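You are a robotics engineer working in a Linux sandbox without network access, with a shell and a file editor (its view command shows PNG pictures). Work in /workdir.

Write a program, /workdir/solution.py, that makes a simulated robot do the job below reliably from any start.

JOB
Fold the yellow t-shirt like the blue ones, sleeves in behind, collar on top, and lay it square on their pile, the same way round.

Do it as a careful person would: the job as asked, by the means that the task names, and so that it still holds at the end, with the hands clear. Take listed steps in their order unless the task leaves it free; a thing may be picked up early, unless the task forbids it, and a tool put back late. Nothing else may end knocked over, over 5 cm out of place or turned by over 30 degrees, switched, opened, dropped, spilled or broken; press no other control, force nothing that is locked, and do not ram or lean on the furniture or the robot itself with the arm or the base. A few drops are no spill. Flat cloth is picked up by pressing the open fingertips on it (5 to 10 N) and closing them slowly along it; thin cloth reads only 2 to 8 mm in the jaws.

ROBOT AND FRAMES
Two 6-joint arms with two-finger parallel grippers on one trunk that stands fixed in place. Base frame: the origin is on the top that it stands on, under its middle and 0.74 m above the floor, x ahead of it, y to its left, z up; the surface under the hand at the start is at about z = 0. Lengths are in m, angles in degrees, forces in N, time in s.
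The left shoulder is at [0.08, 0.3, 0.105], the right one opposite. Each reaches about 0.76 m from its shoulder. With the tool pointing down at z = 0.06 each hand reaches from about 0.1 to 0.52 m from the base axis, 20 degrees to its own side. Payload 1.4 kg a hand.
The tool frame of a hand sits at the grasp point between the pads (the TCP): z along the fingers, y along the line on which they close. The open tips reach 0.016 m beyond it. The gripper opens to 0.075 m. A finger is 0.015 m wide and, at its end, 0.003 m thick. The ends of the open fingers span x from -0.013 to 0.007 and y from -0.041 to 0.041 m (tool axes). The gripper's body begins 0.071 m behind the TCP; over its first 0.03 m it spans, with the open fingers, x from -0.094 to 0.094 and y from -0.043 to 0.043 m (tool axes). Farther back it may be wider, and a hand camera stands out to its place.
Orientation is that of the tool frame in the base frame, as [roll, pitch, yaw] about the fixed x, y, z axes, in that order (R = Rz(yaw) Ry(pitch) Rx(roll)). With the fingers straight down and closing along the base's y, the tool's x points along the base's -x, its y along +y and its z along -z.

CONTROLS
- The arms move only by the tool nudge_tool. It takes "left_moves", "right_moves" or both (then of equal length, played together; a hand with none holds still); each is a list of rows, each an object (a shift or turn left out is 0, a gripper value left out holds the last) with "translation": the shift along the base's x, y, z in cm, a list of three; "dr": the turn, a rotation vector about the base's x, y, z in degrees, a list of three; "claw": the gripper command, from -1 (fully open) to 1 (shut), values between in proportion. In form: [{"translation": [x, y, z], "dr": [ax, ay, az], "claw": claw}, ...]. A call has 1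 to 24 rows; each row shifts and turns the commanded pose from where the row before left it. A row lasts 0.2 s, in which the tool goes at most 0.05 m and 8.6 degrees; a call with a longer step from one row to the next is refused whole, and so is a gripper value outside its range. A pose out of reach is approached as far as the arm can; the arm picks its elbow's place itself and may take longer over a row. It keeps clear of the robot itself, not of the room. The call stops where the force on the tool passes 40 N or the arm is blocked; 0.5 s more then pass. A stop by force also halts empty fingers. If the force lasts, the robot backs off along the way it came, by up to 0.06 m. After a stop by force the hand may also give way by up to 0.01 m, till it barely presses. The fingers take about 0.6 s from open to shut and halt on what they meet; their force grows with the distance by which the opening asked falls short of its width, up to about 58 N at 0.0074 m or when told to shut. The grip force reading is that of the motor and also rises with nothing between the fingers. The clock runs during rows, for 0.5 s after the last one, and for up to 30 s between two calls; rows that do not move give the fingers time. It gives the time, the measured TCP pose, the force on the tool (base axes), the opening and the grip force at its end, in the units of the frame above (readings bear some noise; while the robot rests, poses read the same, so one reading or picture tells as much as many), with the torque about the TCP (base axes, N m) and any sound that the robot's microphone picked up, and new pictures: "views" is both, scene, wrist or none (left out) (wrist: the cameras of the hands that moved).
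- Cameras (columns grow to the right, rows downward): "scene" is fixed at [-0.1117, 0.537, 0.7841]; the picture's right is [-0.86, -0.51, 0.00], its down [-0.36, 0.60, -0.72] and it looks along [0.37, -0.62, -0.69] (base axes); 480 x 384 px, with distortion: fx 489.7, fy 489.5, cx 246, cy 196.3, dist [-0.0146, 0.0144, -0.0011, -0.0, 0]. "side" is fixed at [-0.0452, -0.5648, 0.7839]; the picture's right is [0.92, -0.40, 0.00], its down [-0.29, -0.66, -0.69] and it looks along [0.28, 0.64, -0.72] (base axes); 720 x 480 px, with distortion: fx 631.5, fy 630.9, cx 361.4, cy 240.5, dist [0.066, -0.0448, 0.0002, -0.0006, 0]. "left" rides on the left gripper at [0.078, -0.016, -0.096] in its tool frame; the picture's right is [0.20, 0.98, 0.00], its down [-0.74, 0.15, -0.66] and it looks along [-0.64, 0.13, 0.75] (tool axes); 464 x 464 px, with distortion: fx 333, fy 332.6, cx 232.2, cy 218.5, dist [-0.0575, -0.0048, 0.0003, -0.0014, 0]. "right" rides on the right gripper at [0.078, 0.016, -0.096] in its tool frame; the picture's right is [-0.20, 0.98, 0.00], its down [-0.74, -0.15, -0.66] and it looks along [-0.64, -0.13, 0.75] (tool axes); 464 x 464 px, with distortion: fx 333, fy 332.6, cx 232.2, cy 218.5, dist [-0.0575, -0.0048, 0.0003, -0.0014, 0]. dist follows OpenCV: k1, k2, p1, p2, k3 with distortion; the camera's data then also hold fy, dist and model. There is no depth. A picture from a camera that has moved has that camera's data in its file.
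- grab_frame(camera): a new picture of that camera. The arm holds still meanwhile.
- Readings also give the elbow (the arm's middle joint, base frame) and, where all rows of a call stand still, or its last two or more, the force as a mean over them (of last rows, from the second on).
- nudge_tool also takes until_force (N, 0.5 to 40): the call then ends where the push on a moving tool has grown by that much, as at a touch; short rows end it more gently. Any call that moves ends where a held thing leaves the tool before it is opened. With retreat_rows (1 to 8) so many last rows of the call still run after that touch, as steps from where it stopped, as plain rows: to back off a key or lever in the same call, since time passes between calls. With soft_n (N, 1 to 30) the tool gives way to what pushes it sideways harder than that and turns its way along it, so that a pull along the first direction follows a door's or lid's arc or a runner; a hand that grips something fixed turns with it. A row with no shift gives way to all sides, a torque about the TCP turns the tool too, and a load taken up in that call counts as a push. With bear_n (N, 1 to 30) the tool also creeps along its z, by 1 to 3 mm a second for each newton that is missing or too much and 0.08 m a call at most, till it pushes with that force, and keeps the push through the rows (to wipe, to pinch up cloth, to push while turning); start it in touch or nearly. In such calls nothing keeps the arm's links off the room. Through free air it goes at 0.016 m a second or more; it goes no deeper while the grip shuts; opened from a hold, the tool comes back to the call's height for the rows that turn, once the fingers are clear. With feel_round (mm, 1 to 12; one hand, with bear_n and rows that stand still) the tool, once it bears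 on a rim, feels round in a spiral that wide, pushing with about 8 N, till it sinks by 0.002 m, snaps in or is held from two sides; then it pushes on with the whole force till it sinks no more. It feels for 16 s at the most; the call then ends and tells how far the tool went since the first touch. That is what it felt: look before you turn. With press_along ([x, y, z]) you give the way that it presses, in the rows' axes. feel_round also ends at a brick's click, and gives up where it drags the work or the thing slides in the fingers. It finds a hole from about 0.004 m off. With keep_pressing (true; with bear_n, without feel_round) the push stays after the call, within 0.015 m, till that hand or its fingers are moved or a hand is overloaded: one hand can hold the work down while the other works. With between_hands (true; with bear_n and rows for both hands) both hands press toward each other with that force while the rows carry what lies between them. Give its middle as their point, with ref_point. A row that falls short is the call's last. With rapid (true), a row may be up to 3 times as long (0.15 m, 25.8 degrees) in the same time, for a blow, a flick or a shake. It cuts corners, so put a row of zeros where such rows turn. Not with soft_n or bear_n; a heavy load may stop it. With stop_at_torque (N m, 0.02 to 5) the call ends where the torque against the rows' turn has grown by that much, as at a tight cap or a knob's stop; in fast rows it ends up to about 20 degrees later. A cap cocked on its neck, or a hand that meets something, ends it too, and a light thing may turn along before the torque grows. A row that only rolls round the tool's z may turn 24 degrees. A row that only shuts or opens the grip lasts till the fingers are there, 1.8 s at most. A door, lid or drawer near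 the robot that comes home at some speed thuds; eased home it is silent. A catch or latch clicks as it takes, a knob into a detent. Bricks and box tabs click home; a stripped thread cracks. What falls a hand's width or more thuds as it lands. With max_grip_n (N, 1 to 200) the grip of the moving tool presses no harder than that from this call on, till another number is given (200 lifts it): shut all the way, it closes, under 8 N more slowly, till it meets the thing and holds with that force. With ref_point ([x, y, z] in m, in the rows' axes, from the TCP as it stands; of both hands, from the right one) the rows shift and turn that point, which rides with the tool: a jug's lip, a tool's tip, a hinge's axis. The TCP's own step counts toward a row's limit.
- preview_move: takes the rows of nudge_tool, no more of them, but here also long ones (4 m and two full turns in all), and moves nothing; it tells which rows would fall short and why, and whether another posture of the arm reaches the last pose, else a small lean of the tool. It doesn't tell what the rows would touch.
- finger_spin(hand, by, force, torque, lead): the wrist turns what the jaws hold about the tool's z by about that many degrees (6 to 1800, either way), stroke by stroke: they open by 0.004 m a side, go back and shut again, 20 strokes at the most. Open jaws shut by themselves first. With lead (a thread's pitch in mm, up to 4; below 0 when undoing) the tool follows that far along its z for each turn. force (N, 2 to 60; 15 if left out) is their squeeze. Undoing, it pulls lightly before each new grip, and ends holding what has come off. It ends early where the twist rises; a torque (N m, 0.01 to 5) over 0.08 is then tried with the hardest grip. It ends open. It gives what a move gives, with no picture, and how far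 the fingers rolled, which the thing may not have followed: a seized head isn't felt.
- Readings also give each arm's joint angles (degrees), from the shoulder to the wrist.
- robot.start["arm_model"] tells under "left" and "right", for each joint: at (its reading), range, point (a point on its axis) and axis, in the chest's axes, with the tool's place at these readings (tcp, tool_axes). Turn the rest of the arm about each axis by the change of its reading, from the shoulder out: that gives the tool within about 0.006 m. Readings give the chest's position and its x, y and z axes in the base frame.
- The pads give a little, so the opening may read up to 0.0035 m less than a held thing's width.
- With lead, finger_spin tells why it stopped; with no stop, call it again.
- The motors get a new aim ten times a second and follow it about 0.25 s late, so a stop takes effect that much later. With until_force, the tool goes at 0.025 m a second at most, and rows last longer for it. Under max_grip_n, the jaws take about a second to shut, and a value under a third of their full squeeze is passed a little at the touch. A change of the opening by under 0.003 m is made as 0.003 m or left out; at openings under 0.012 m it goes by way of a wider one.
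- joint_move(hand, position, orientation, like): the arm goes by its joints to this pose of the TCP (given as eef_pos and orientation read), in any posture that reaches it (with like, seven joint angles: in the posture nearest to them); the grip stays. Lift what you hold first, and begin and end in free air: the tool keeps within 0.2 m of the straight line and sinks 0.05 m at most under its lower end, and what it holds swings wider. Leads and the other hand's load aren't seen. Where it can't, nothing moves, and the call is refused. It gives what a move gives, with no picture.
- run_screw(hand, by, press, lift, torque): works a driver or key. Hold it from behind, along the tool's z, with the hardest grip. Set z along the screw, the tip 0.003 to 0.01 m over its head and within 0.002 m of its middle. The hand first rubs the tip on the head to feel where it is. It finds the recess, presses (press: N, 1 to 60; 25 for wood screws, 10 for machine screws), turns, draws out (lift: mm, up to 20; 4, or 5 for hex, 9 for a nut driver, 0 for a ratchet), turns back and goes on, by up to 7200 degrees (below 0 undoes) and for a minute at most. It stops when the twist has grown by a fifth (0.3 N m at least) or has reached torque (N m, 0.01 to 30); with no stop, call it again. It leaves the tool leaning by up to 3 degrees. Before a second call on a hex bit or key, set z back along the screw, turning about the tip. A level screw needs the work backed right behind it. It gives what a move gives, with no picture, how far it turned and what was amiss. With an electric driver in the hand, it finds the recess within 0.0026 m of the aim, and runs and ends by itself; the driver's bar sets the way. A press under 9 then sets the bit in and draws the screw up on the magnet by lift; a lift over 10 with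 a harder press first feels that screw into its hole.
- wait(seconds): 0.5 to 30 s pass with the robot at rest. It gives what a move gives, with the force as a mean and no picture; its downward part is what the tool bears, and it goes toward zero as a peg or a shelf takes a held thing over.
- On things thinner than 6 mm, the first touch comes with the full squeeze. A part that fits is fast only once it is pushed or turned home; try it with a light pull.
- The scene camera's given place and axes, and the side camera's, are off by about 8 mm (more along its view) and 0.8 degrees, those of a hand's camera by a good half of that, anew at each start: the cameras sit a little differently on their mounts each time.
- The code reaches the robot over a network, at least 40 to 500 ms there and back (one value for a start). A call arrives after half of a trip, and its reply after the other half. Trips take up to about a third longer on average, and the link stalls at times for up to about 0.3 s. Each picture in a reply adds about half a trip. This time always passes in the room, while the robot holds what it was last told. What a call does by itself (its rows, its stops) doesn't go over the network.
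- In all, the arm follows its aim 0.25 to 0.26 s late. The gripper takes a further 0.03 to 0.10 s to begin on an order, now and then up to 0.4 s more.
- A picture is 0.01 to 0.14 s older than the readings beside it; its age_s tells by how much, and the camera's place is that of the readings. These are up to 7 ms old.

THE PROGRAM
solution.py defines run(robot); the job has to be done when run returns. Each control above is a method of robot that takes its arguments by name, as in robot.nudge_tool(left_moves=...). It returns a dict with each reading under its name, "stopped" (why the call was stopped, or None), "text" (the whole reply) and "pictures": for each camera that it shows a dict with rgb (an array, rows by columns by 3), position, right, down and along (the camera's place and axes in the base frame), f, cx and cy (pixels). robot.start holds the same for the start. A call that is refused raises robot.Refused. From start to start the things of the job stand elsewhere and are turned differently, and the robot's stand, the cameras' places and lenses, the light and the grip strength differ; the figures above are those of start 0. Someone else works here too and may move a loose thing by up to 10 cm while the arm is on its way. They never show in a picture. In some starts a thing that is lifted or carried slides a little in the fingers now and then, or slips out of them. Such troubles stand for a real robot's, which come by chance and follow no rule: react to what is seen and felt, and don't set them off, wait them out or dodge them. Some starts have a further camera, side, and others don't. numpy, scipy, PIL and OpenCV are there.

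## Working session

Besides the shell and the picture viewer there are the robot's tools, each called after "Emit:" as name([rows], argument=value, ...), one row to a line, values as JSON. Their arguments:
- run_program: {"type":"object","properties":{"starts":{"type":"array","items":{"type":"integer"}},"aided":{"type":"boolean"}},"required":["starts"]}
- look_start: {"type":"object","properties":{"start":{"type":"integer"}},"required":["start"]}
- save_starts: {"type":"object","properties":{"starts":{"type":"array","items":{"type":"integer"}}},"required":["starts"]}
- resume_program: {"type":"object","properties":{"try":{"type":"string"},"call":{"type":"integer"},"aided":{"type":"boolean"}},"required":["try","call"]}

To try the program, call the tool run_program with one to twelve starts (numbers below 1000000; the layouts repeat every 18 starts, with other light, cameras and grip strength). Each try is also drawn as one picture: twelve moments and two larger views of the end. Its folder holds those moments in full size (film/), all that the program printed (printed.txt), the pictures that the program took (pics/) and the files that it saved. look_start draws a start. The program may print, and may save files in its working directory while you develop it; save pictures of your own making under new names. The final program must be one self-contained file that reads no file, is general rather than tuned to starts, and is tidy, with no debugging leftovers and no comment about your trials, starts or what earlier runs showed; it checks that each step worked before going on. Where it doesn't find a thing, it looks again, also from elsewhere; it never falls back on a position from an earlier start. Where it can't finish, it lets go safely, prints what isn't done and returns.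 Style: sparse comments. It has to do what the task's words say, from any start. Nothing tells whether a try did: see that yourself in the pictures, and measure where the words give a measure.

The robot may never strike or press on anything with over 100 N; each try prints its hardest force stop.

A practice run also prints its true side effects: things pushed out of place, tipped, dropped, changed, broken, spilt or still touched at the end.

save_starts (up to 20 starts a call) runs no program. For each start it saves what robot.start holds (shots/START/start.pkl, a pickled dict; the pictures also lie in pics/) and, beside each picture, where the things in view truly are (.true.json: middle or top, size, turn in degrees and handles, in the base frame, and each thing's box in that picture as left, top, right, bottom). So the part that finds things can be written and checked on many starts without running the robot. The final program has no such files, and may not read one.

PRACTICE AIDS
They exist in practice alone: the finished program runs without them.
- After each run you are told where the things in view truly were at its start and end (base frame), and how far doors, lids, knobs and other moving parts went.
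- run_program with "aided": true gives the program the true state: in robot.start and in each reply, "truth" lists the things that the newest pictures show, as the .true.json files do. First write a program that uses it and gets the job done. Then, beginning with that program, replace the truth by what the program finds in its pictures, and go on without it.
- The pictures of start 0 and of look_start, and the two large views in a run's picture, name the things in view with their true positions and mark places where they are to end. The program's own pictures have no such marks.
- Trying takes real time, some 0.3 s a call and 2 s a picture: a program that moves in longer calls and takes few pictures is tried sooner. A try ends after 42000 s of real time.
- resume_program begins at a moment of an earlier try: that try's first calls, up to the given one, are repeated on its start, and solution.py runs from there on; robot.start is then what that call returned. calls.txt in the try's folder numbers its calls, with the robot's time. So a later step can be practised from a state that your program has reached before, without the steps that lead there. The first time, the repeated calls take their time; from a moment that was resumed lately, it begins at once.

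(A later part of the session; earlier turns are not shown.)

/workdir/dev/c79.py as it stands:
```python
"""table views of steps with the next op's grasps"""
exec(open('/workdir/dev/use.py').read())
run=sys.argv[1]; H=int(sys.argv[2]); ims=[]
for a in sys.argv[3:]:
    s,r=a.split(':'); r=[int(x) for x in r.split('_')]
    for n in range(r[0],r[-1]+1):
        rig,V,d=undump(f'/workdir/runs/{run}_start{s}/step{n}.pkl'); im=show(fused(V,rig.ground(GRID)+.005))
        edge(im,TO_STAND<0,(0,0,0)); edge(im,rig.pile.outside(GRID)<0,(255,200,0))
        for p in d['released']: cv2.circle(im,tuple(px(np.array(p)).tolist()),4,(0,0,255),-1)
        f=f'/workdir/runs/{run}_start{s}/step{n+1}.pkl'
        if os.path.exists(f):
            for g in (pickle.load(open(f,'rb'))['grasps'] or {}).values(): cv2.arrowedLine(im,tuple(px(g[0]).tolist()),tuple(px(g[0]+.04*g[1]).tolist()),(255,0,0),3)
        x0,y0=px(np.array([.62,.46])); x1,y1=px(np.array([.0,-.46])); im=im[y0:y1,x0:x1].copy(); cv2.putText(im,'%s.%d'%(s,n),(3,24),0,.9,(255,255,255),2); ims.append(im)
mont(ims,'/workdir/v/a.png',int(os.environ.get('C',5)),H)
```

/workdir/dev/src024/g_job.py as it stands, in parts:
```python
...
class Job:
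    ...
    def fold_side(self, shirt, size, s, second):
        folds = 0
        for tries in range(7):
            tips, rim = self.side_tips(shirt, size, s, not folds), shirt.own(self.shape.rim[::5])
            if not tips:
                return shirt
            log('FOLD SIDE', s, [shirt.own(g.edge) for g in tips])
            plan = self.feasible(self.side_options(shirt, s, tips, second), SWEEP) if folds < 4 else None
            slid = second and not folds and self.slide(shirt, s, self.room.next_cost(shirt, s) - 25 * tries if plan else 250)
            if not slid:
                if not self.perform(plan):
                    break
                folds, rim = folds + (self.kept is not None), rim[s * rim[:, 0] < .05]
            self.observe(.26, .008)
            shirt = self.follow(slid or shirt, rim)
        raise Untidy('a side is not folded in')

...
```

View /workdir/v/a.png

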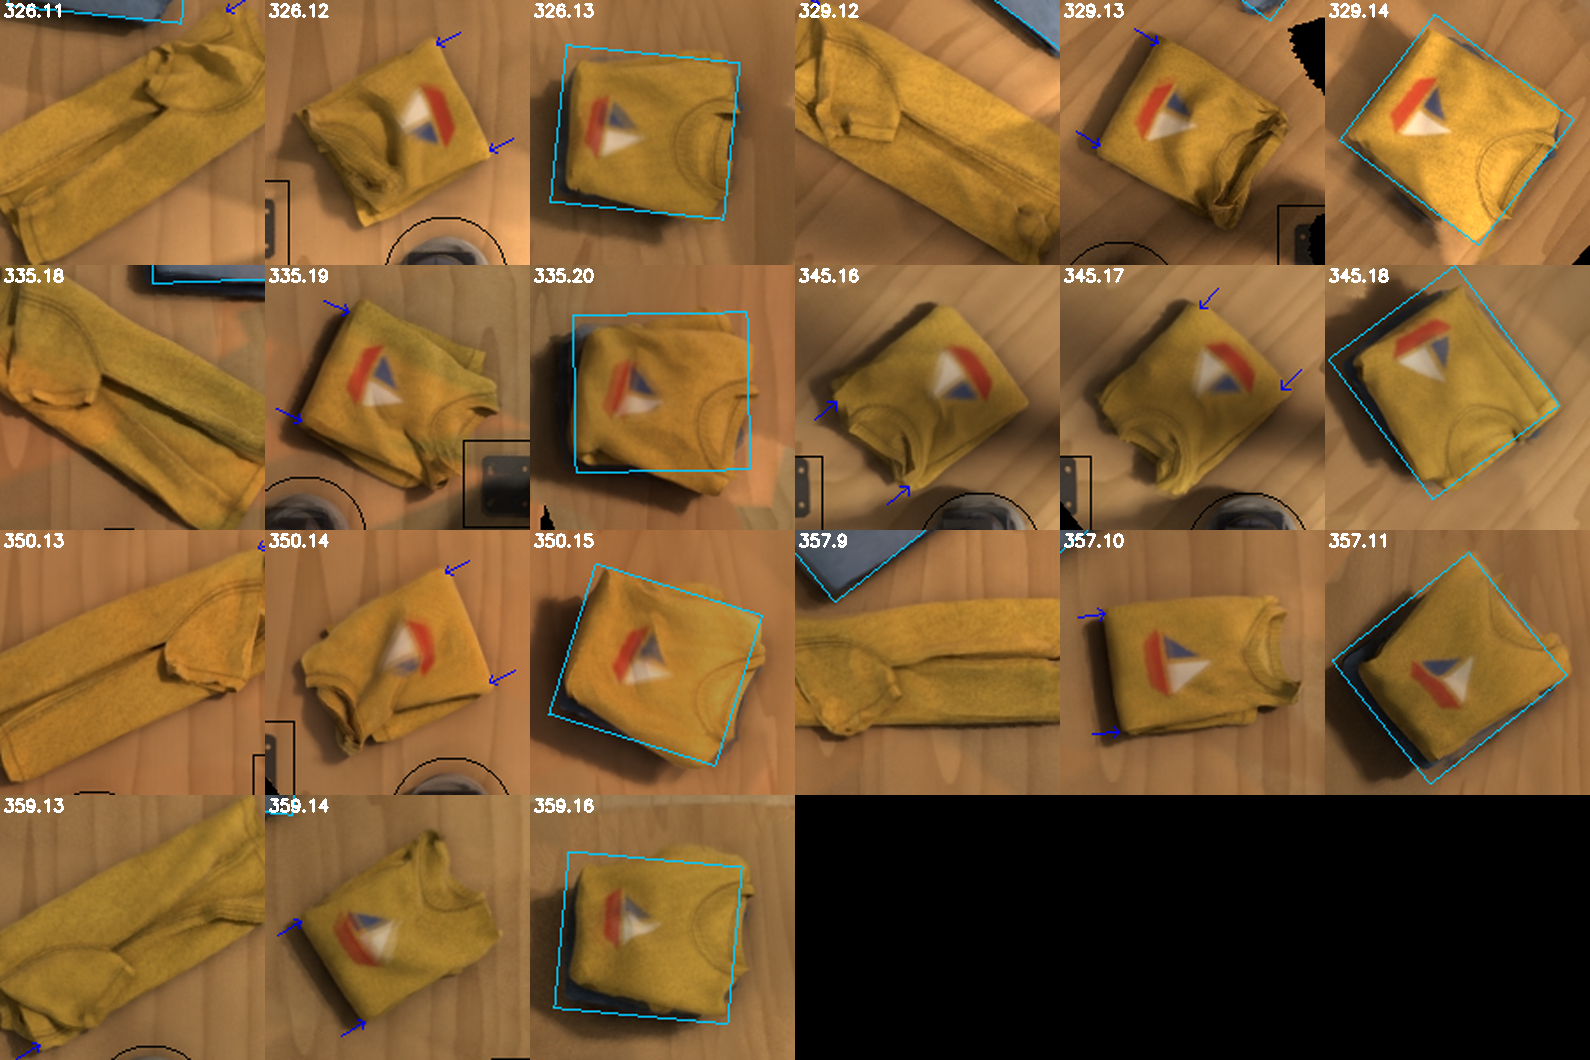

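```bash
cd /workdir; python3 dev/c77.py 024 | cut -c1-420
```

```text
024.326 13 fold -- own 0.177 0.18 t 4 f 0.82 j 0.009 w 33 r 1.64 m 1.64 | box [-0.091 -0.079] [0.099 0.089] neck [0.015 0.098] nz 0.052 top 0.077 0.27
024.329 14 fold OK own 0.161 0.185 t -0 f 0.99 j 0.012 w 33 r 0.81 m 0.81 | box [-0.077 -0.089] [0.095 0.09 ] neck [-0.001  0.097] nz 0.042 top 0.078 0.27
024.335 20 fold -- own 0.186 0.184 t -11 f 0.94 j 0.012 w 45 r 0.83 m 1.18 | box [-0.07  -0.101] [0.123 0.101] neck [0.051 0.085] nz 0.042 top 0.076 0.29
024.345 18 fold -- own 0.163 0.184 t 0 f 0.84 j 0.010 w 34 r 1.44 m 1.44 | box [-0.083 -0.074] [0.075 0.102] neck [0.007 0.096] nz 0.053 top 0.073 0.26
024.350 15 fold OK own 0.179 0.192 t -8 f 0.95 j 0.010 w 26 r 0.66 m 0.82 | box [-0.084 -0.087] [0.099 0.096] neck [0.005 0.101] nz 0.037 top 0.076 0.3
024.357 11 fold OK own 0.16 0.184 t 2 f 0.96 j 0.011 w 25 r 0.76 m 0.76 | box [-0.086 -0.082] [0.079 0.113] neck [0.003 0.103] nz 0.032 top 0.080 0.27
024.359 16 fold OK own 0.18 0.183 t -4 f 0.93 j 0.013 w 27 r 0.87 m 0.98 | box [-0.093 -0.082] [0.08  0.102] neck [-0.018  0.103] nz 0.036 top 0.085 0.28
{'name': 'yellow t-shirt', 'centre': [0.483, 0.127, 0.057], 'corners': [[0.433, 0.224, 0.048], [0.393, 0.045, 0.057], [0.565, 0.025, 0.051], [0.556, 0.21, 0.049]], 'top_z': 0.085, 'own_corners': [[0.558, 0.051, 0.038], [0.41, 0.101, 0.055], [0.43, 0.104, 0.042], [0.477, 0.091, 0.052]], 'lies_open': 0.28, 'neck': [0.49, 0.032, 0.036]}
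```

```bash
cd /workdir; export OMP_NUM_THREADS=1; C=6 python3 dev/c79.py 024 178 324:5_11 342:2_8 342:16_18 336:6_11 344:11_17 | tail -1; for s in 324 342; do awk '/^NOTE/{n=$2; k=0} /^(SIDE LAY|PULL|FOLDING)/{ if (k++<2) print n": "$0}' runs/024_start$s/log.txt | sed 's/  */ /g; s/\[[^]]*\] \[[^]]*\] site/site/' | cut -c1-120; done; grep -h LANDING runs/024_start*/log.txt | sort | uniq
```

```text
2: SIDE LAY cost 58.3 span 0.273 face 0 then 0 site [0.35 0.045] 60.0 slant 17.0 again 0
2: SIDE LAY cost 65.9 span 0.273 face 0 then 0 site [0.335 0.045] 60.0 slant 17.0 again 0
5: SIDE LAY cost 10.9 span 0.298 face 0 then 0 site [0.335 0.045] 60.0 slant 17.0 again 0
6: SIDE LAY cost 34.3 span 0.324 face -1 then -1 site [0.305 0.015] 90.0 slant 17.0 again 1
7: SIDE LAY cost 51.0 span 0.278 face -1 then -1 site [0.35 0.06] 60.0 slant 14.5 again 0
7: SIDE LAY cost 73.6 span 0.278 face -1 then -1 site [ 0.395 -0.165] 120.0 slant 14.5 again 0
8: SIDE LAY cost 97.7 span 0.286 face 1 then -1 site [0.335 0. ] -90.0 slant 19.5 again 0
8: SIDE LAY cost 107.3 span 0.286 face 1 then -1 site [0.35 0.015] -105.0 slant 19.5 again 0
9: SIDE LAY cost 93.4 span 0.299 face 1 then -1 site [0.335 0. ] -90.0 slant 17.0 again 0
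9: SIDE LAY cost 105.3 span 0.299 face 1 then -1 site [ 0.335 -0.195] -60.0 slant 17.0 again 0
10: SIDE LAY cost 29.1 span 0.290 face 1 then -1 site [0.305 0.015] 90.0 slant 17.0 again 0
14: SIDE LAY cost 39.0 span 0.276 face 0 then 0 site [0.305 0.015] 90.0 slant 14.5 again 0
14: SIDE LAY cost 43.5 span 0.276 face 0 then 0 site [ 0.335 -0.15 ] 105.0 slant 14.5 again 0
15: SIDE LAY cost 26.2 span 0.271 face 1 then -1 site [0.305 0.015] 90.0 slant 19.5 again 0
2: SIDE LAY cost 70.0 span 0.294 face 0 then 0 site [0.335 0. ] -90.0 slant 17.0 again 0
2: SIDE LAY cost 87.0 span 0.294 face 0 then 0 site [0.365 0.015] -120.0 slant 17.0 again 0
3: SIDE LAY cost 86.8 span 0.294 face 1 then 1 site [0.35 0.075] -120.0 slant 17.0 again 0
3: SIDE LAY cost 88.5 span 0.294 face 1 then 1 site [0.335 0. ] -90.0 slant 17.0 again 0
4: SIDE LAY cost 40.0 span 0.282 face -1 then -1 site [0.35 0.045] 60.0 slant 17.0 again 0
4: SIDE LAY cost 42.8 span 0.282 face -1 then -1 site [0.35 0.045] 75.0 slant 17.0 again 0
5: SIDE LAY cost 9.2 span 0.268 face 0 then 0 site [0.35 0.045] 60.0 slant 17.0 again 0
6: SIDE LAY cost 26.2 span 0.253 face 1 then -1 site [0.35 0.045] 60.0 slant 17.0 again 0
7: PULL cost -15.6 span 0.269 ('hem', -1) gain, drag, aside, turn [2.396 0.03 0. 0. ]
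7: PULL cost -0.0 span 0.283 ('cuff', 1) gain, drag, aside, turn [1.913 0.03 0. 0.75 ]
8: FOLDING COST [247. 221.] held -1 best 151
13: SIDE LAY cost 46.1 span 0.308 face 0 then 0 site [0.335 0. ] -90.0 slant 17.0 again 0
14: SIDE LAY cost 45.0 span 0.303 face 1 then -1 site [0.335 0.045] 60.0 slant 17.0 again 0
14: SIDE LAY cost 52.1 span 0.303 face 1 then -1 site [0.305 0. ] 90.0 slant 17.0 again 0
16: SIDE LAY cost 15.4 span 0.295 face 1 then -1 site [0.35 0.045] 60.0 slant 19.5 again 0
17: PULL cost 20.4 span 0.270 ('hem', -1) gain, drag, aside, turn [1.197 0.03 0. 0. ]
17: PULL cost 21.9 span 0.286 ('cuff', 1) gain, drag, aside, turn [1.134 0.03 0. 0. ]
18: FOLDING COST [152. 152.] held -1 best 151
LANDING [11. 13. 47. 45.]
LANDING [11. 41. 63. 43.]
LANDING [12. 22. 52. 47.]
LANDING [13.  8. 48. 47.]
LANDING [20. 16. 49. 55.]
LANDING [25. 11. 47. 59.]
LANDING [45. 50. 24. 11.]
LANDING [46. 48. 12. 11.]
LANDING [46. 50. 24. 12.]
LANDING [49. 43. 13. 13.]
LANDING [49. 60. 25. 12.]
LANDING [51. 49. 14. 10.]
LANDING [93. 46.  9. 83.]
LANDING [95. 53.  9. 83.]
```

View /workdir/v/a.png

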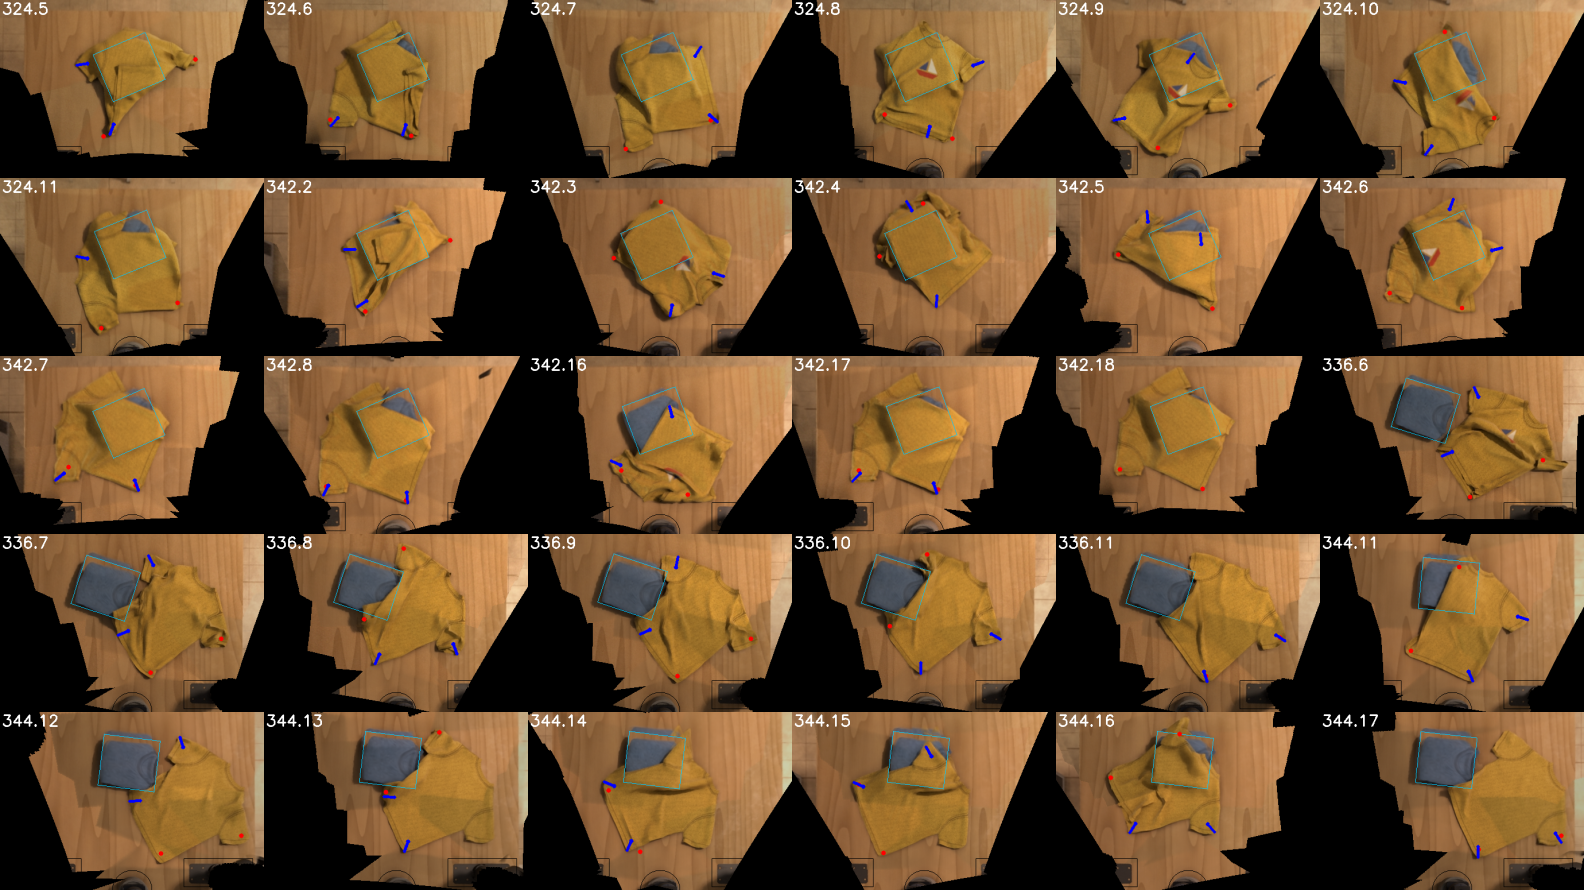

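```bash
cd /workdir; for s in 326 336 345 359; do echo == $s; grep -B4 "^MISSED" runs/024_start$s/log.txt | grep -v "^HALVING\|^BY\|^--" | sed 's/  */ /g' | cut -c1-175; done | head -52; echo; grep -h "^FOLD SIDE" runs/024_start*/log.txt | sed 's/array//g; s/  */ /g' | awk '{printf "%s | ", $0} NR%2==0{print ""}' | sed 's/FOLD SIDE//g'; grep -n "LAP =\|, LAP" dev/src021/f_room.py dev/src019/f_room.py
```

```text
== 326
plan {'left': (array([ 0.362, -0.13 ]), 122.0), 'right': (array([ 0.265, -0.211]), 122.0)} cost 94 faults [0.13 0.02 0.01 0.13 0.61 0.24 0.44 0.1 0.15] at 3 OK
 4358 + 47s t=423.9 n=24 l [ 0.317 -0.052 0.188] F[-6 6 -5] op 0.0452 0 r [ 0.206 -0.132 0.196] F[-1 1 3] op 0.0456 0 
 4405 + 9s t=427.0 n=12 l [ 0.373 -0.116 0.047] F[ 3 -5 2] op 0.0452 0 r [ 0.254 -0.201 0.052] F[-1 -1 3] op 0.0456 0 
 4414 + 68s t=430.2 n=12 l [ 0.364 -0.112 0.027] F[ 6 -7 1] op 0.0000 26 r [ 0.248 -0.2 0.041] F[-3 2 -3] op 0.0024 55 
MISSED
== 336
plan {'left': (array([ 0.391, -0.099]), 132.0), 'right': (array([ 0.297, -0.184]), 132.0)} cost 118 faults [0.08 0.19 0.06 0.05 0.74 0.44 0.38 0.28 0.13] at 17 OK
plan {'left': (array([0.246, 0.06 ]), -48.0), 'right': (array([ 0.151, -0.023]), -48.0)} cost 150 faults [0.18 0.09 0. 0.19 0.48 0.49 0.3 0.36 0.41] at 13 OK
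 6146 + 43s t=593.9 n=22 l [0.243 0.053 0.05 ] F[-1 0 1] op 0.0445 0 r [ 0.148 -0.042 0.046] F[1 0 2] op 0.0448 0 
 6189 + 16s t=595.7 n=12 l [0.242 0.05 0.022] F[ 1 -2 -1] op 0.0357 0 r [ 0.146 -0.04 0.02 ] F[ 1 0 -1] op 0.0448 0 stopped in row 4 (right hand): the force on the tool passed
MISSED
== 345
plan {'left': (array([ 0.37 , -0.142]), 122.0), 'right': (array([ 0.27 , -0.219]), 122.0)} cost 173 faults [0.08 0.08 0.02 0.37 0.69 0.29 0.39 0.3 0.58] at 14 OK
 5615 + 50s t=547.2 n=24 l [ 0.319 -0.054 0.171] F[-4 3 -2] op 0.0452 0 r [ 0.204 -0.152 0.182] F[-1 1 1] op 0.0449 0 
 5665 + 9s t=550.5 n=12 l [ 0.366 -0.108 0.045] F[ 3 -4 1] op 0.0452 0 r [ 0.248 -0.224 0.047] F[0 0 2] op 0.0449 0 
 5675 + 53s t=553.8 n=12 l [ 0.359 -0.104 0.02 ] F[ 5 -6 0] op 0.0000 0 r [ 0.243 -0.223 0.035] F[-2 -2 -2] op 0.0031 38 
MISSED
plan {'left': (array([0.171, 0.162]), -50.0), 'right': (array([0.076, 0.08 ]), -50.0)} cost 282 faults [0.05 0.03 0.04 0.14 0.67 0.28 0.54 0.43 0.84] at 0 OK
 6177 + 26s t=648.3 n=22 l [0.176 0.157 0.057] F[1 0 1] op 0.0601 0 r [0.085 0.048 0.052] F[-1 -3 0] op 0.0597 0 
 6204 + 67s t=651.5 n=13 l [0.178 0.15 0.046] F[-1 0 -2] op 0.0039 46 r [0.087 0.044 0.043] F[-1 -3 -2] op 0.0047 53 
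MISSED
== 359
FOLD SIDE -1 [array([-0.131, -0.006]), array([-0.213, 0.29 ])]
plan {'left': (array([ 0.074, -0.12 ]), 24.0), 'right': (array([ 0.298, -0.33 ]), 64.0)} cost 14 faults [0.02 0.01 0. 0.02 0.56 0.25 0.32 0.2 0. ] at 17 OK
 2562 + 31s t=259.5 n=22 l [ 0.093 -0.083 0.047] F[ 1 -2 3] op 0.0446 0 r [ 0.295 -0.325 0.051] F[ 1 -1 2] op 0.0454 0 
 2592 + 64s t=263.2 n=14 l [ 0.093 -0.079 0.034] F[-2 6 -1] op 0.0000 36 r [ 0.292 -0.32 0.039] F[ 0 -1 -2] op 0.0029 48 
MISSED
FOLD SIDE -1 [array([-0.125, -0.005]), array([-0.203, 0.285])]
plan {'left': (array([ 0.08 , -0.118]), 22.0), 'right': (array([ 0.291, -0.331]), 64.0)} cost 12 faults [0.01 0.01 0. 0.01 0.57 0.21 0.18 0.16 0. ] at 17 OK
 2718 + 23s t=284.3 n=22 l [ 0.099 -0.085 0.04 ] F[ 0 -3 2] op 0.0454 0 r [ 0.288 -0.325 0.053] F[0 1 2] op 0.0446 0 
 2740 +122s t=288.0 n=14 l [ 0.098 -0.078 0.029] F[ 0 5 -2] op 0.0000 38 r [ 0.287 -0.322 0.038] F[ 2 -1 -1] op 0.0029 50 
MISSED
FOLD SIDE -1 [array([-0.126, 0.023]), array([-0.188, 0.269])]
plan {'left': (array([ 0.097, -0.134]), 39.0), 'right': (array([ 0.273, -0.318]), 41.0)} cost 22 faults [0.04 0.01 0. 0.04 0.7 0.37 0.42 0.29 0. ] at 3 OK
 2947 + 24s t=308.3 n=20 l [ 0.111 -0.097 0.046] F[ 0 -2 2] op 0.0450 0 r [ 0.271 -0.314 0.052] F[0 0 4] op 0.0454 0 
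 2970 +129s t=312.1 n=14 l [ 0.115 -0.092 0.031] F[0 5 0] op 0.0000 39 r [ 0.272 -0.31 0.038] F[ 3 1 -3] op 0.0040 50 
MISSED
plan {'left': (array([0.266, 0.036]), -56.0), 'right': (array([ 0.153, -0.035]), -56.0)} cost 240 faults [0.12 0.05 0.24 0.02 0.08 0.18 0.69 0.11 0.16] at 15 OK
 5218 + 30s t=542.5 n=21 l [0.272 0.059 0.046] F[5 6 2] op 0.0446 0 r [ 0.144 -0.068 0.054] F[-5 -5 2] op 0.0454 0 
 5249 + 28s t=544.2 n=12 l [0.273 0.072 0.02 ] F[-1 1 0] op 0.0356 0 r [ 0.13 -0.092 0.022] F[ 0 -2 0] op 0.0454 0 stopped in row 4 (right hand): the force on the tool passed 
MISSED

 -1 [([-0.136, 0.005]), ([-0.22 , 0.284])] |  1 [([0.138, 0.023]), ([0.218, 0.288])] | 
 1 [([0.139, 0.016]), ([0.219, 0.295])] |  1 [([0.138, 0.004]), ([0.22 , 0.297])] | 
 -1 [([-0.132, 0.014]), ([-0.214, 0.288])] |  1 [([0.106, 0.001]), ([0.222, 0.279])] | 
 1 [([0.126, 0. ]), ([0.215, 0.285])] |  1 [([ 0.116, -0.002]), ([0.214, 0.282])] | 
 -1 [([-0.139, 0.004]), ([-0.215, 0.261])] |  -1 [([-0.119, -0.001]), ([-0.224, 0.281])] | 
 1 [([0.136, 0.065]), ([0.23 , 0.278])] |  1 [([ 0.123, -0.008]), ([0.227, 0.278])] | 
 1 [([ 0.125, -0.003]), ([0.216, 0.29 ])] |  -1 [([-0.143, 0.018]), ([-0.196, 0.305])] | 
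 -1 [([-0.132, -0.001]), ([-0.217, 0.272])] |  1 [([0.179, 0.3 ])] | 
 -1 [([-0.131, 0.006]), ([-0.223, 0.283])] |  1 [([0.132, 0.004]), ([0.182, 0.284])] | 
 1 [([0.132, 0. ]), ([0.185, 0.266])] |  -1 [([-0.135, -0.001]), ([-0.219, 0.282])] | 
 1 [([0.14 , 0.021]), ([0.212, 0.247])] |  1 [([0.21 , 0.255])] | 
 1 [([0.157, 0.3 ])] |  -1 [([-0.128, 0.002]), ([-0.224, 0.279])] | 
 1 [([0.131, 0.002]), ([0.216, 0.285])] |  -1 [([-0.136, 0.011]), ([-0.231, 0.288])] | 
 1 [([0.137, 0.004]), ([0.216, 0.288])] |  -1 [([-0.219, 0.278])] | 
 -1 [([-0.119, 0.002]), ([-0.215, 0.282])] |  1 [([0.128, 0.003]), ([0.216, 0.286])] | 
 -1 [([-0.216, 0.268])] |  1 [([0.132, 0.006]), ([0.217, 0.293])] | 
 -1 [([-0.131, 0.008]), ([-0.215, 0.287])] |  1 [([0.137, 0.002]), ([0.21 , 0.294])] | 
 -1 [([-0.141, 0.013]), ([-0.222, 0.277])] |  -1 [([-0.14 , -0.002]), ([-0.217, 0.285])] | 
 1 [([0.132, 0.002]), ([0.215, 0.279])] |  -1 [([-0.131, -0.006]), ([-0.213, 0.29 ])] | 
 -1 [([-0.125, -0.005]), ([-0.203, 0.285])] |  -1 [([-0.126, 0.023]), ([-0.188, 0.269])] | 
 -1 [([-0.118, 0.047]), ([-0.171, 0.306])] |  1 [([ 0.131, -0.009]), ([0.199, 0.221])] | 
 1 [([ 0.134, -0.012]), ([0.226, 0.263])] | 
```

```bash
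cd /workdir; export OMP_NUM_THREADS=1; C=6 python3 dev/c79.py 024 178 326:19_23 350:6_10 337:4_9 344:5_8 335:3_6 | tail -1; for s in 326 336 337 344 350; do echo == $s; awk '/^NOTE/{n=$2; k=0} /^LIE/{l=$3" e"$5" fl"$7" w"$9" r"$11" "$13$14} /^PULL/{p=$0} /^plan.*OK/{ if (p) print n": "l" "p; p=""} /^SIDE LAY/{p=""}' runs/024_start$s/log.txt | sed 's/  */ /g; s/gain, drag, aside, turn//' | cut -c1-150; done
```

```text
== 326
4: 0.106 e6.2 fl0.09 w19 r1.60 [0.9680.976] PULL cost -23.0 span 0.292 ('cuff', -1)  [0.789 0.03 0. 0. ]
5: 0.107 e8.6 fl0.06 w19 r1.26 [0.970.968] PULL cost -28.4 span 0.287 ('cuff', 1)  [ 2.079 0.03 0.3 -0.75 ]
19: 0.099 e10.4 fl0.04 w41 r2.10 [0.9460.953] PULL cost -61.6 span 0.281 ('cuff', 1)  [ 3.586 0.03 0. -1.5 ]
20: 0.111 e9.3 fl0.00 w35 r1.10 [0.960.965] PULL cost -8.8 span 0.266 ('hem', -1)  [ 1.582 0.03 -0.3 -0.75 ]
21: 0.107 e9.7 fl0.03 w26 r1.22 [0.9710.968] PULL cost 13.9 span 0.286 ('cuff', -1)  [0.892 0.03 0. 0. ]
== 336
7: 0.101 e10.5 fl0.08 w53 r2.16 [0.9750.972] PULL cost -65.8 span 0.293 ('cuff', -1)  [3.572 0.03 0. 0. ]
9: 0.108 e8.8 fl0.03 w41 r1.67 [0.9850.97 PULL cost -66.7 span 0.292 ('cuff', -1)  [2.956 0.03 0. 0. ]
== 337
4: 0.112 e13.1 fl0.06 w25 r2.08 [0.9860.992] PULL cost -51.6 span 0.261 ('hem', -1)  [2.691 0.03 0.3 0.75 ]
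5: 0.098 e8.0 fl0.08 w53 r2.24 [0.9250.973] PULL cost 15.9 span 0.268 ('hem', -1)  [ 1.409 0.03 0.3 -1.5 ]
19: 0.104 e6.5 fl0.08 w31 r1.51 [0.9540.99 PULL cost -18.9 span 0.269 ('hem', -1)  [ 2.186 0.03 0. -1.5 ]
== 344
5: 0.097 e10.0 fl0.12 w32 r2.65 [0.9770.925] PULL cost -93.0 span 0.248 ('hem', -1)  [ 4.809 0.03 0. -1.5 ]
6: 0.104 e10.5 fl0.05 w34 r1.52 [0.9590.958] PULL cost -66.4 span 0.296 ('cuff', 1)  [3.407 0.03 0. 0. ]
7: 0.103 e9.3 fl0.09 w39 r1.65 [0.9470.982] PULL cost -47.4 span 0.280 ('cuff', -1)  [ 3.478 0.03 -0.3 0. ]
12: 0.111 e7.9 fl0.03 w20 r1.13 [0.9760.988] PULL cost -33.7 span 0.289 ('cuff', -1)  [1.796 0.03 0. 0. ]
13: 0.107 e7.9 fl0.06 w20 r1.89 [0.9890.987] PULL cost -33.8 span 0.251 ('hem', -1)  [ 2.901 0.11 -0.3 0.75 ]
14: 0.100 e9.7 fl0.09 w44 r1.99 [1.0.961] PULL cost 27.3 span 0.263 ('hem', -1)  [2.508 0.03 0.3 0. ]
15: 0.104 e8.8 fl0.06 w37 r1.56 [1.010.964] PULL cost -16.8 span 0.293 ('cuff', -1)  [ 2.756 0.03 0. -1.5 ]
== 350
6: 0.106 e7.8 fl0.04 w31 r1.36 [0.9620.97 PULL cost -57.0 span 0.285 ('cuff', -1)  [2.605 0.03 0. 1.5 ]
7: 0.109 e8.5 fl0.03 w19 r1.02 [0.9850.981] PULL cost 8.4 span 0.265 ('hem', -1)  [ 1.093 0.03 -0.3 1.5 ]
8: 0.103 e9.9 fl0.00 w23 r1.72 [0.9430.966] PULL cost -15.5 span 0.293 ('cuff', -1)  [1.976 0.03 0. 1.5 ]
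```

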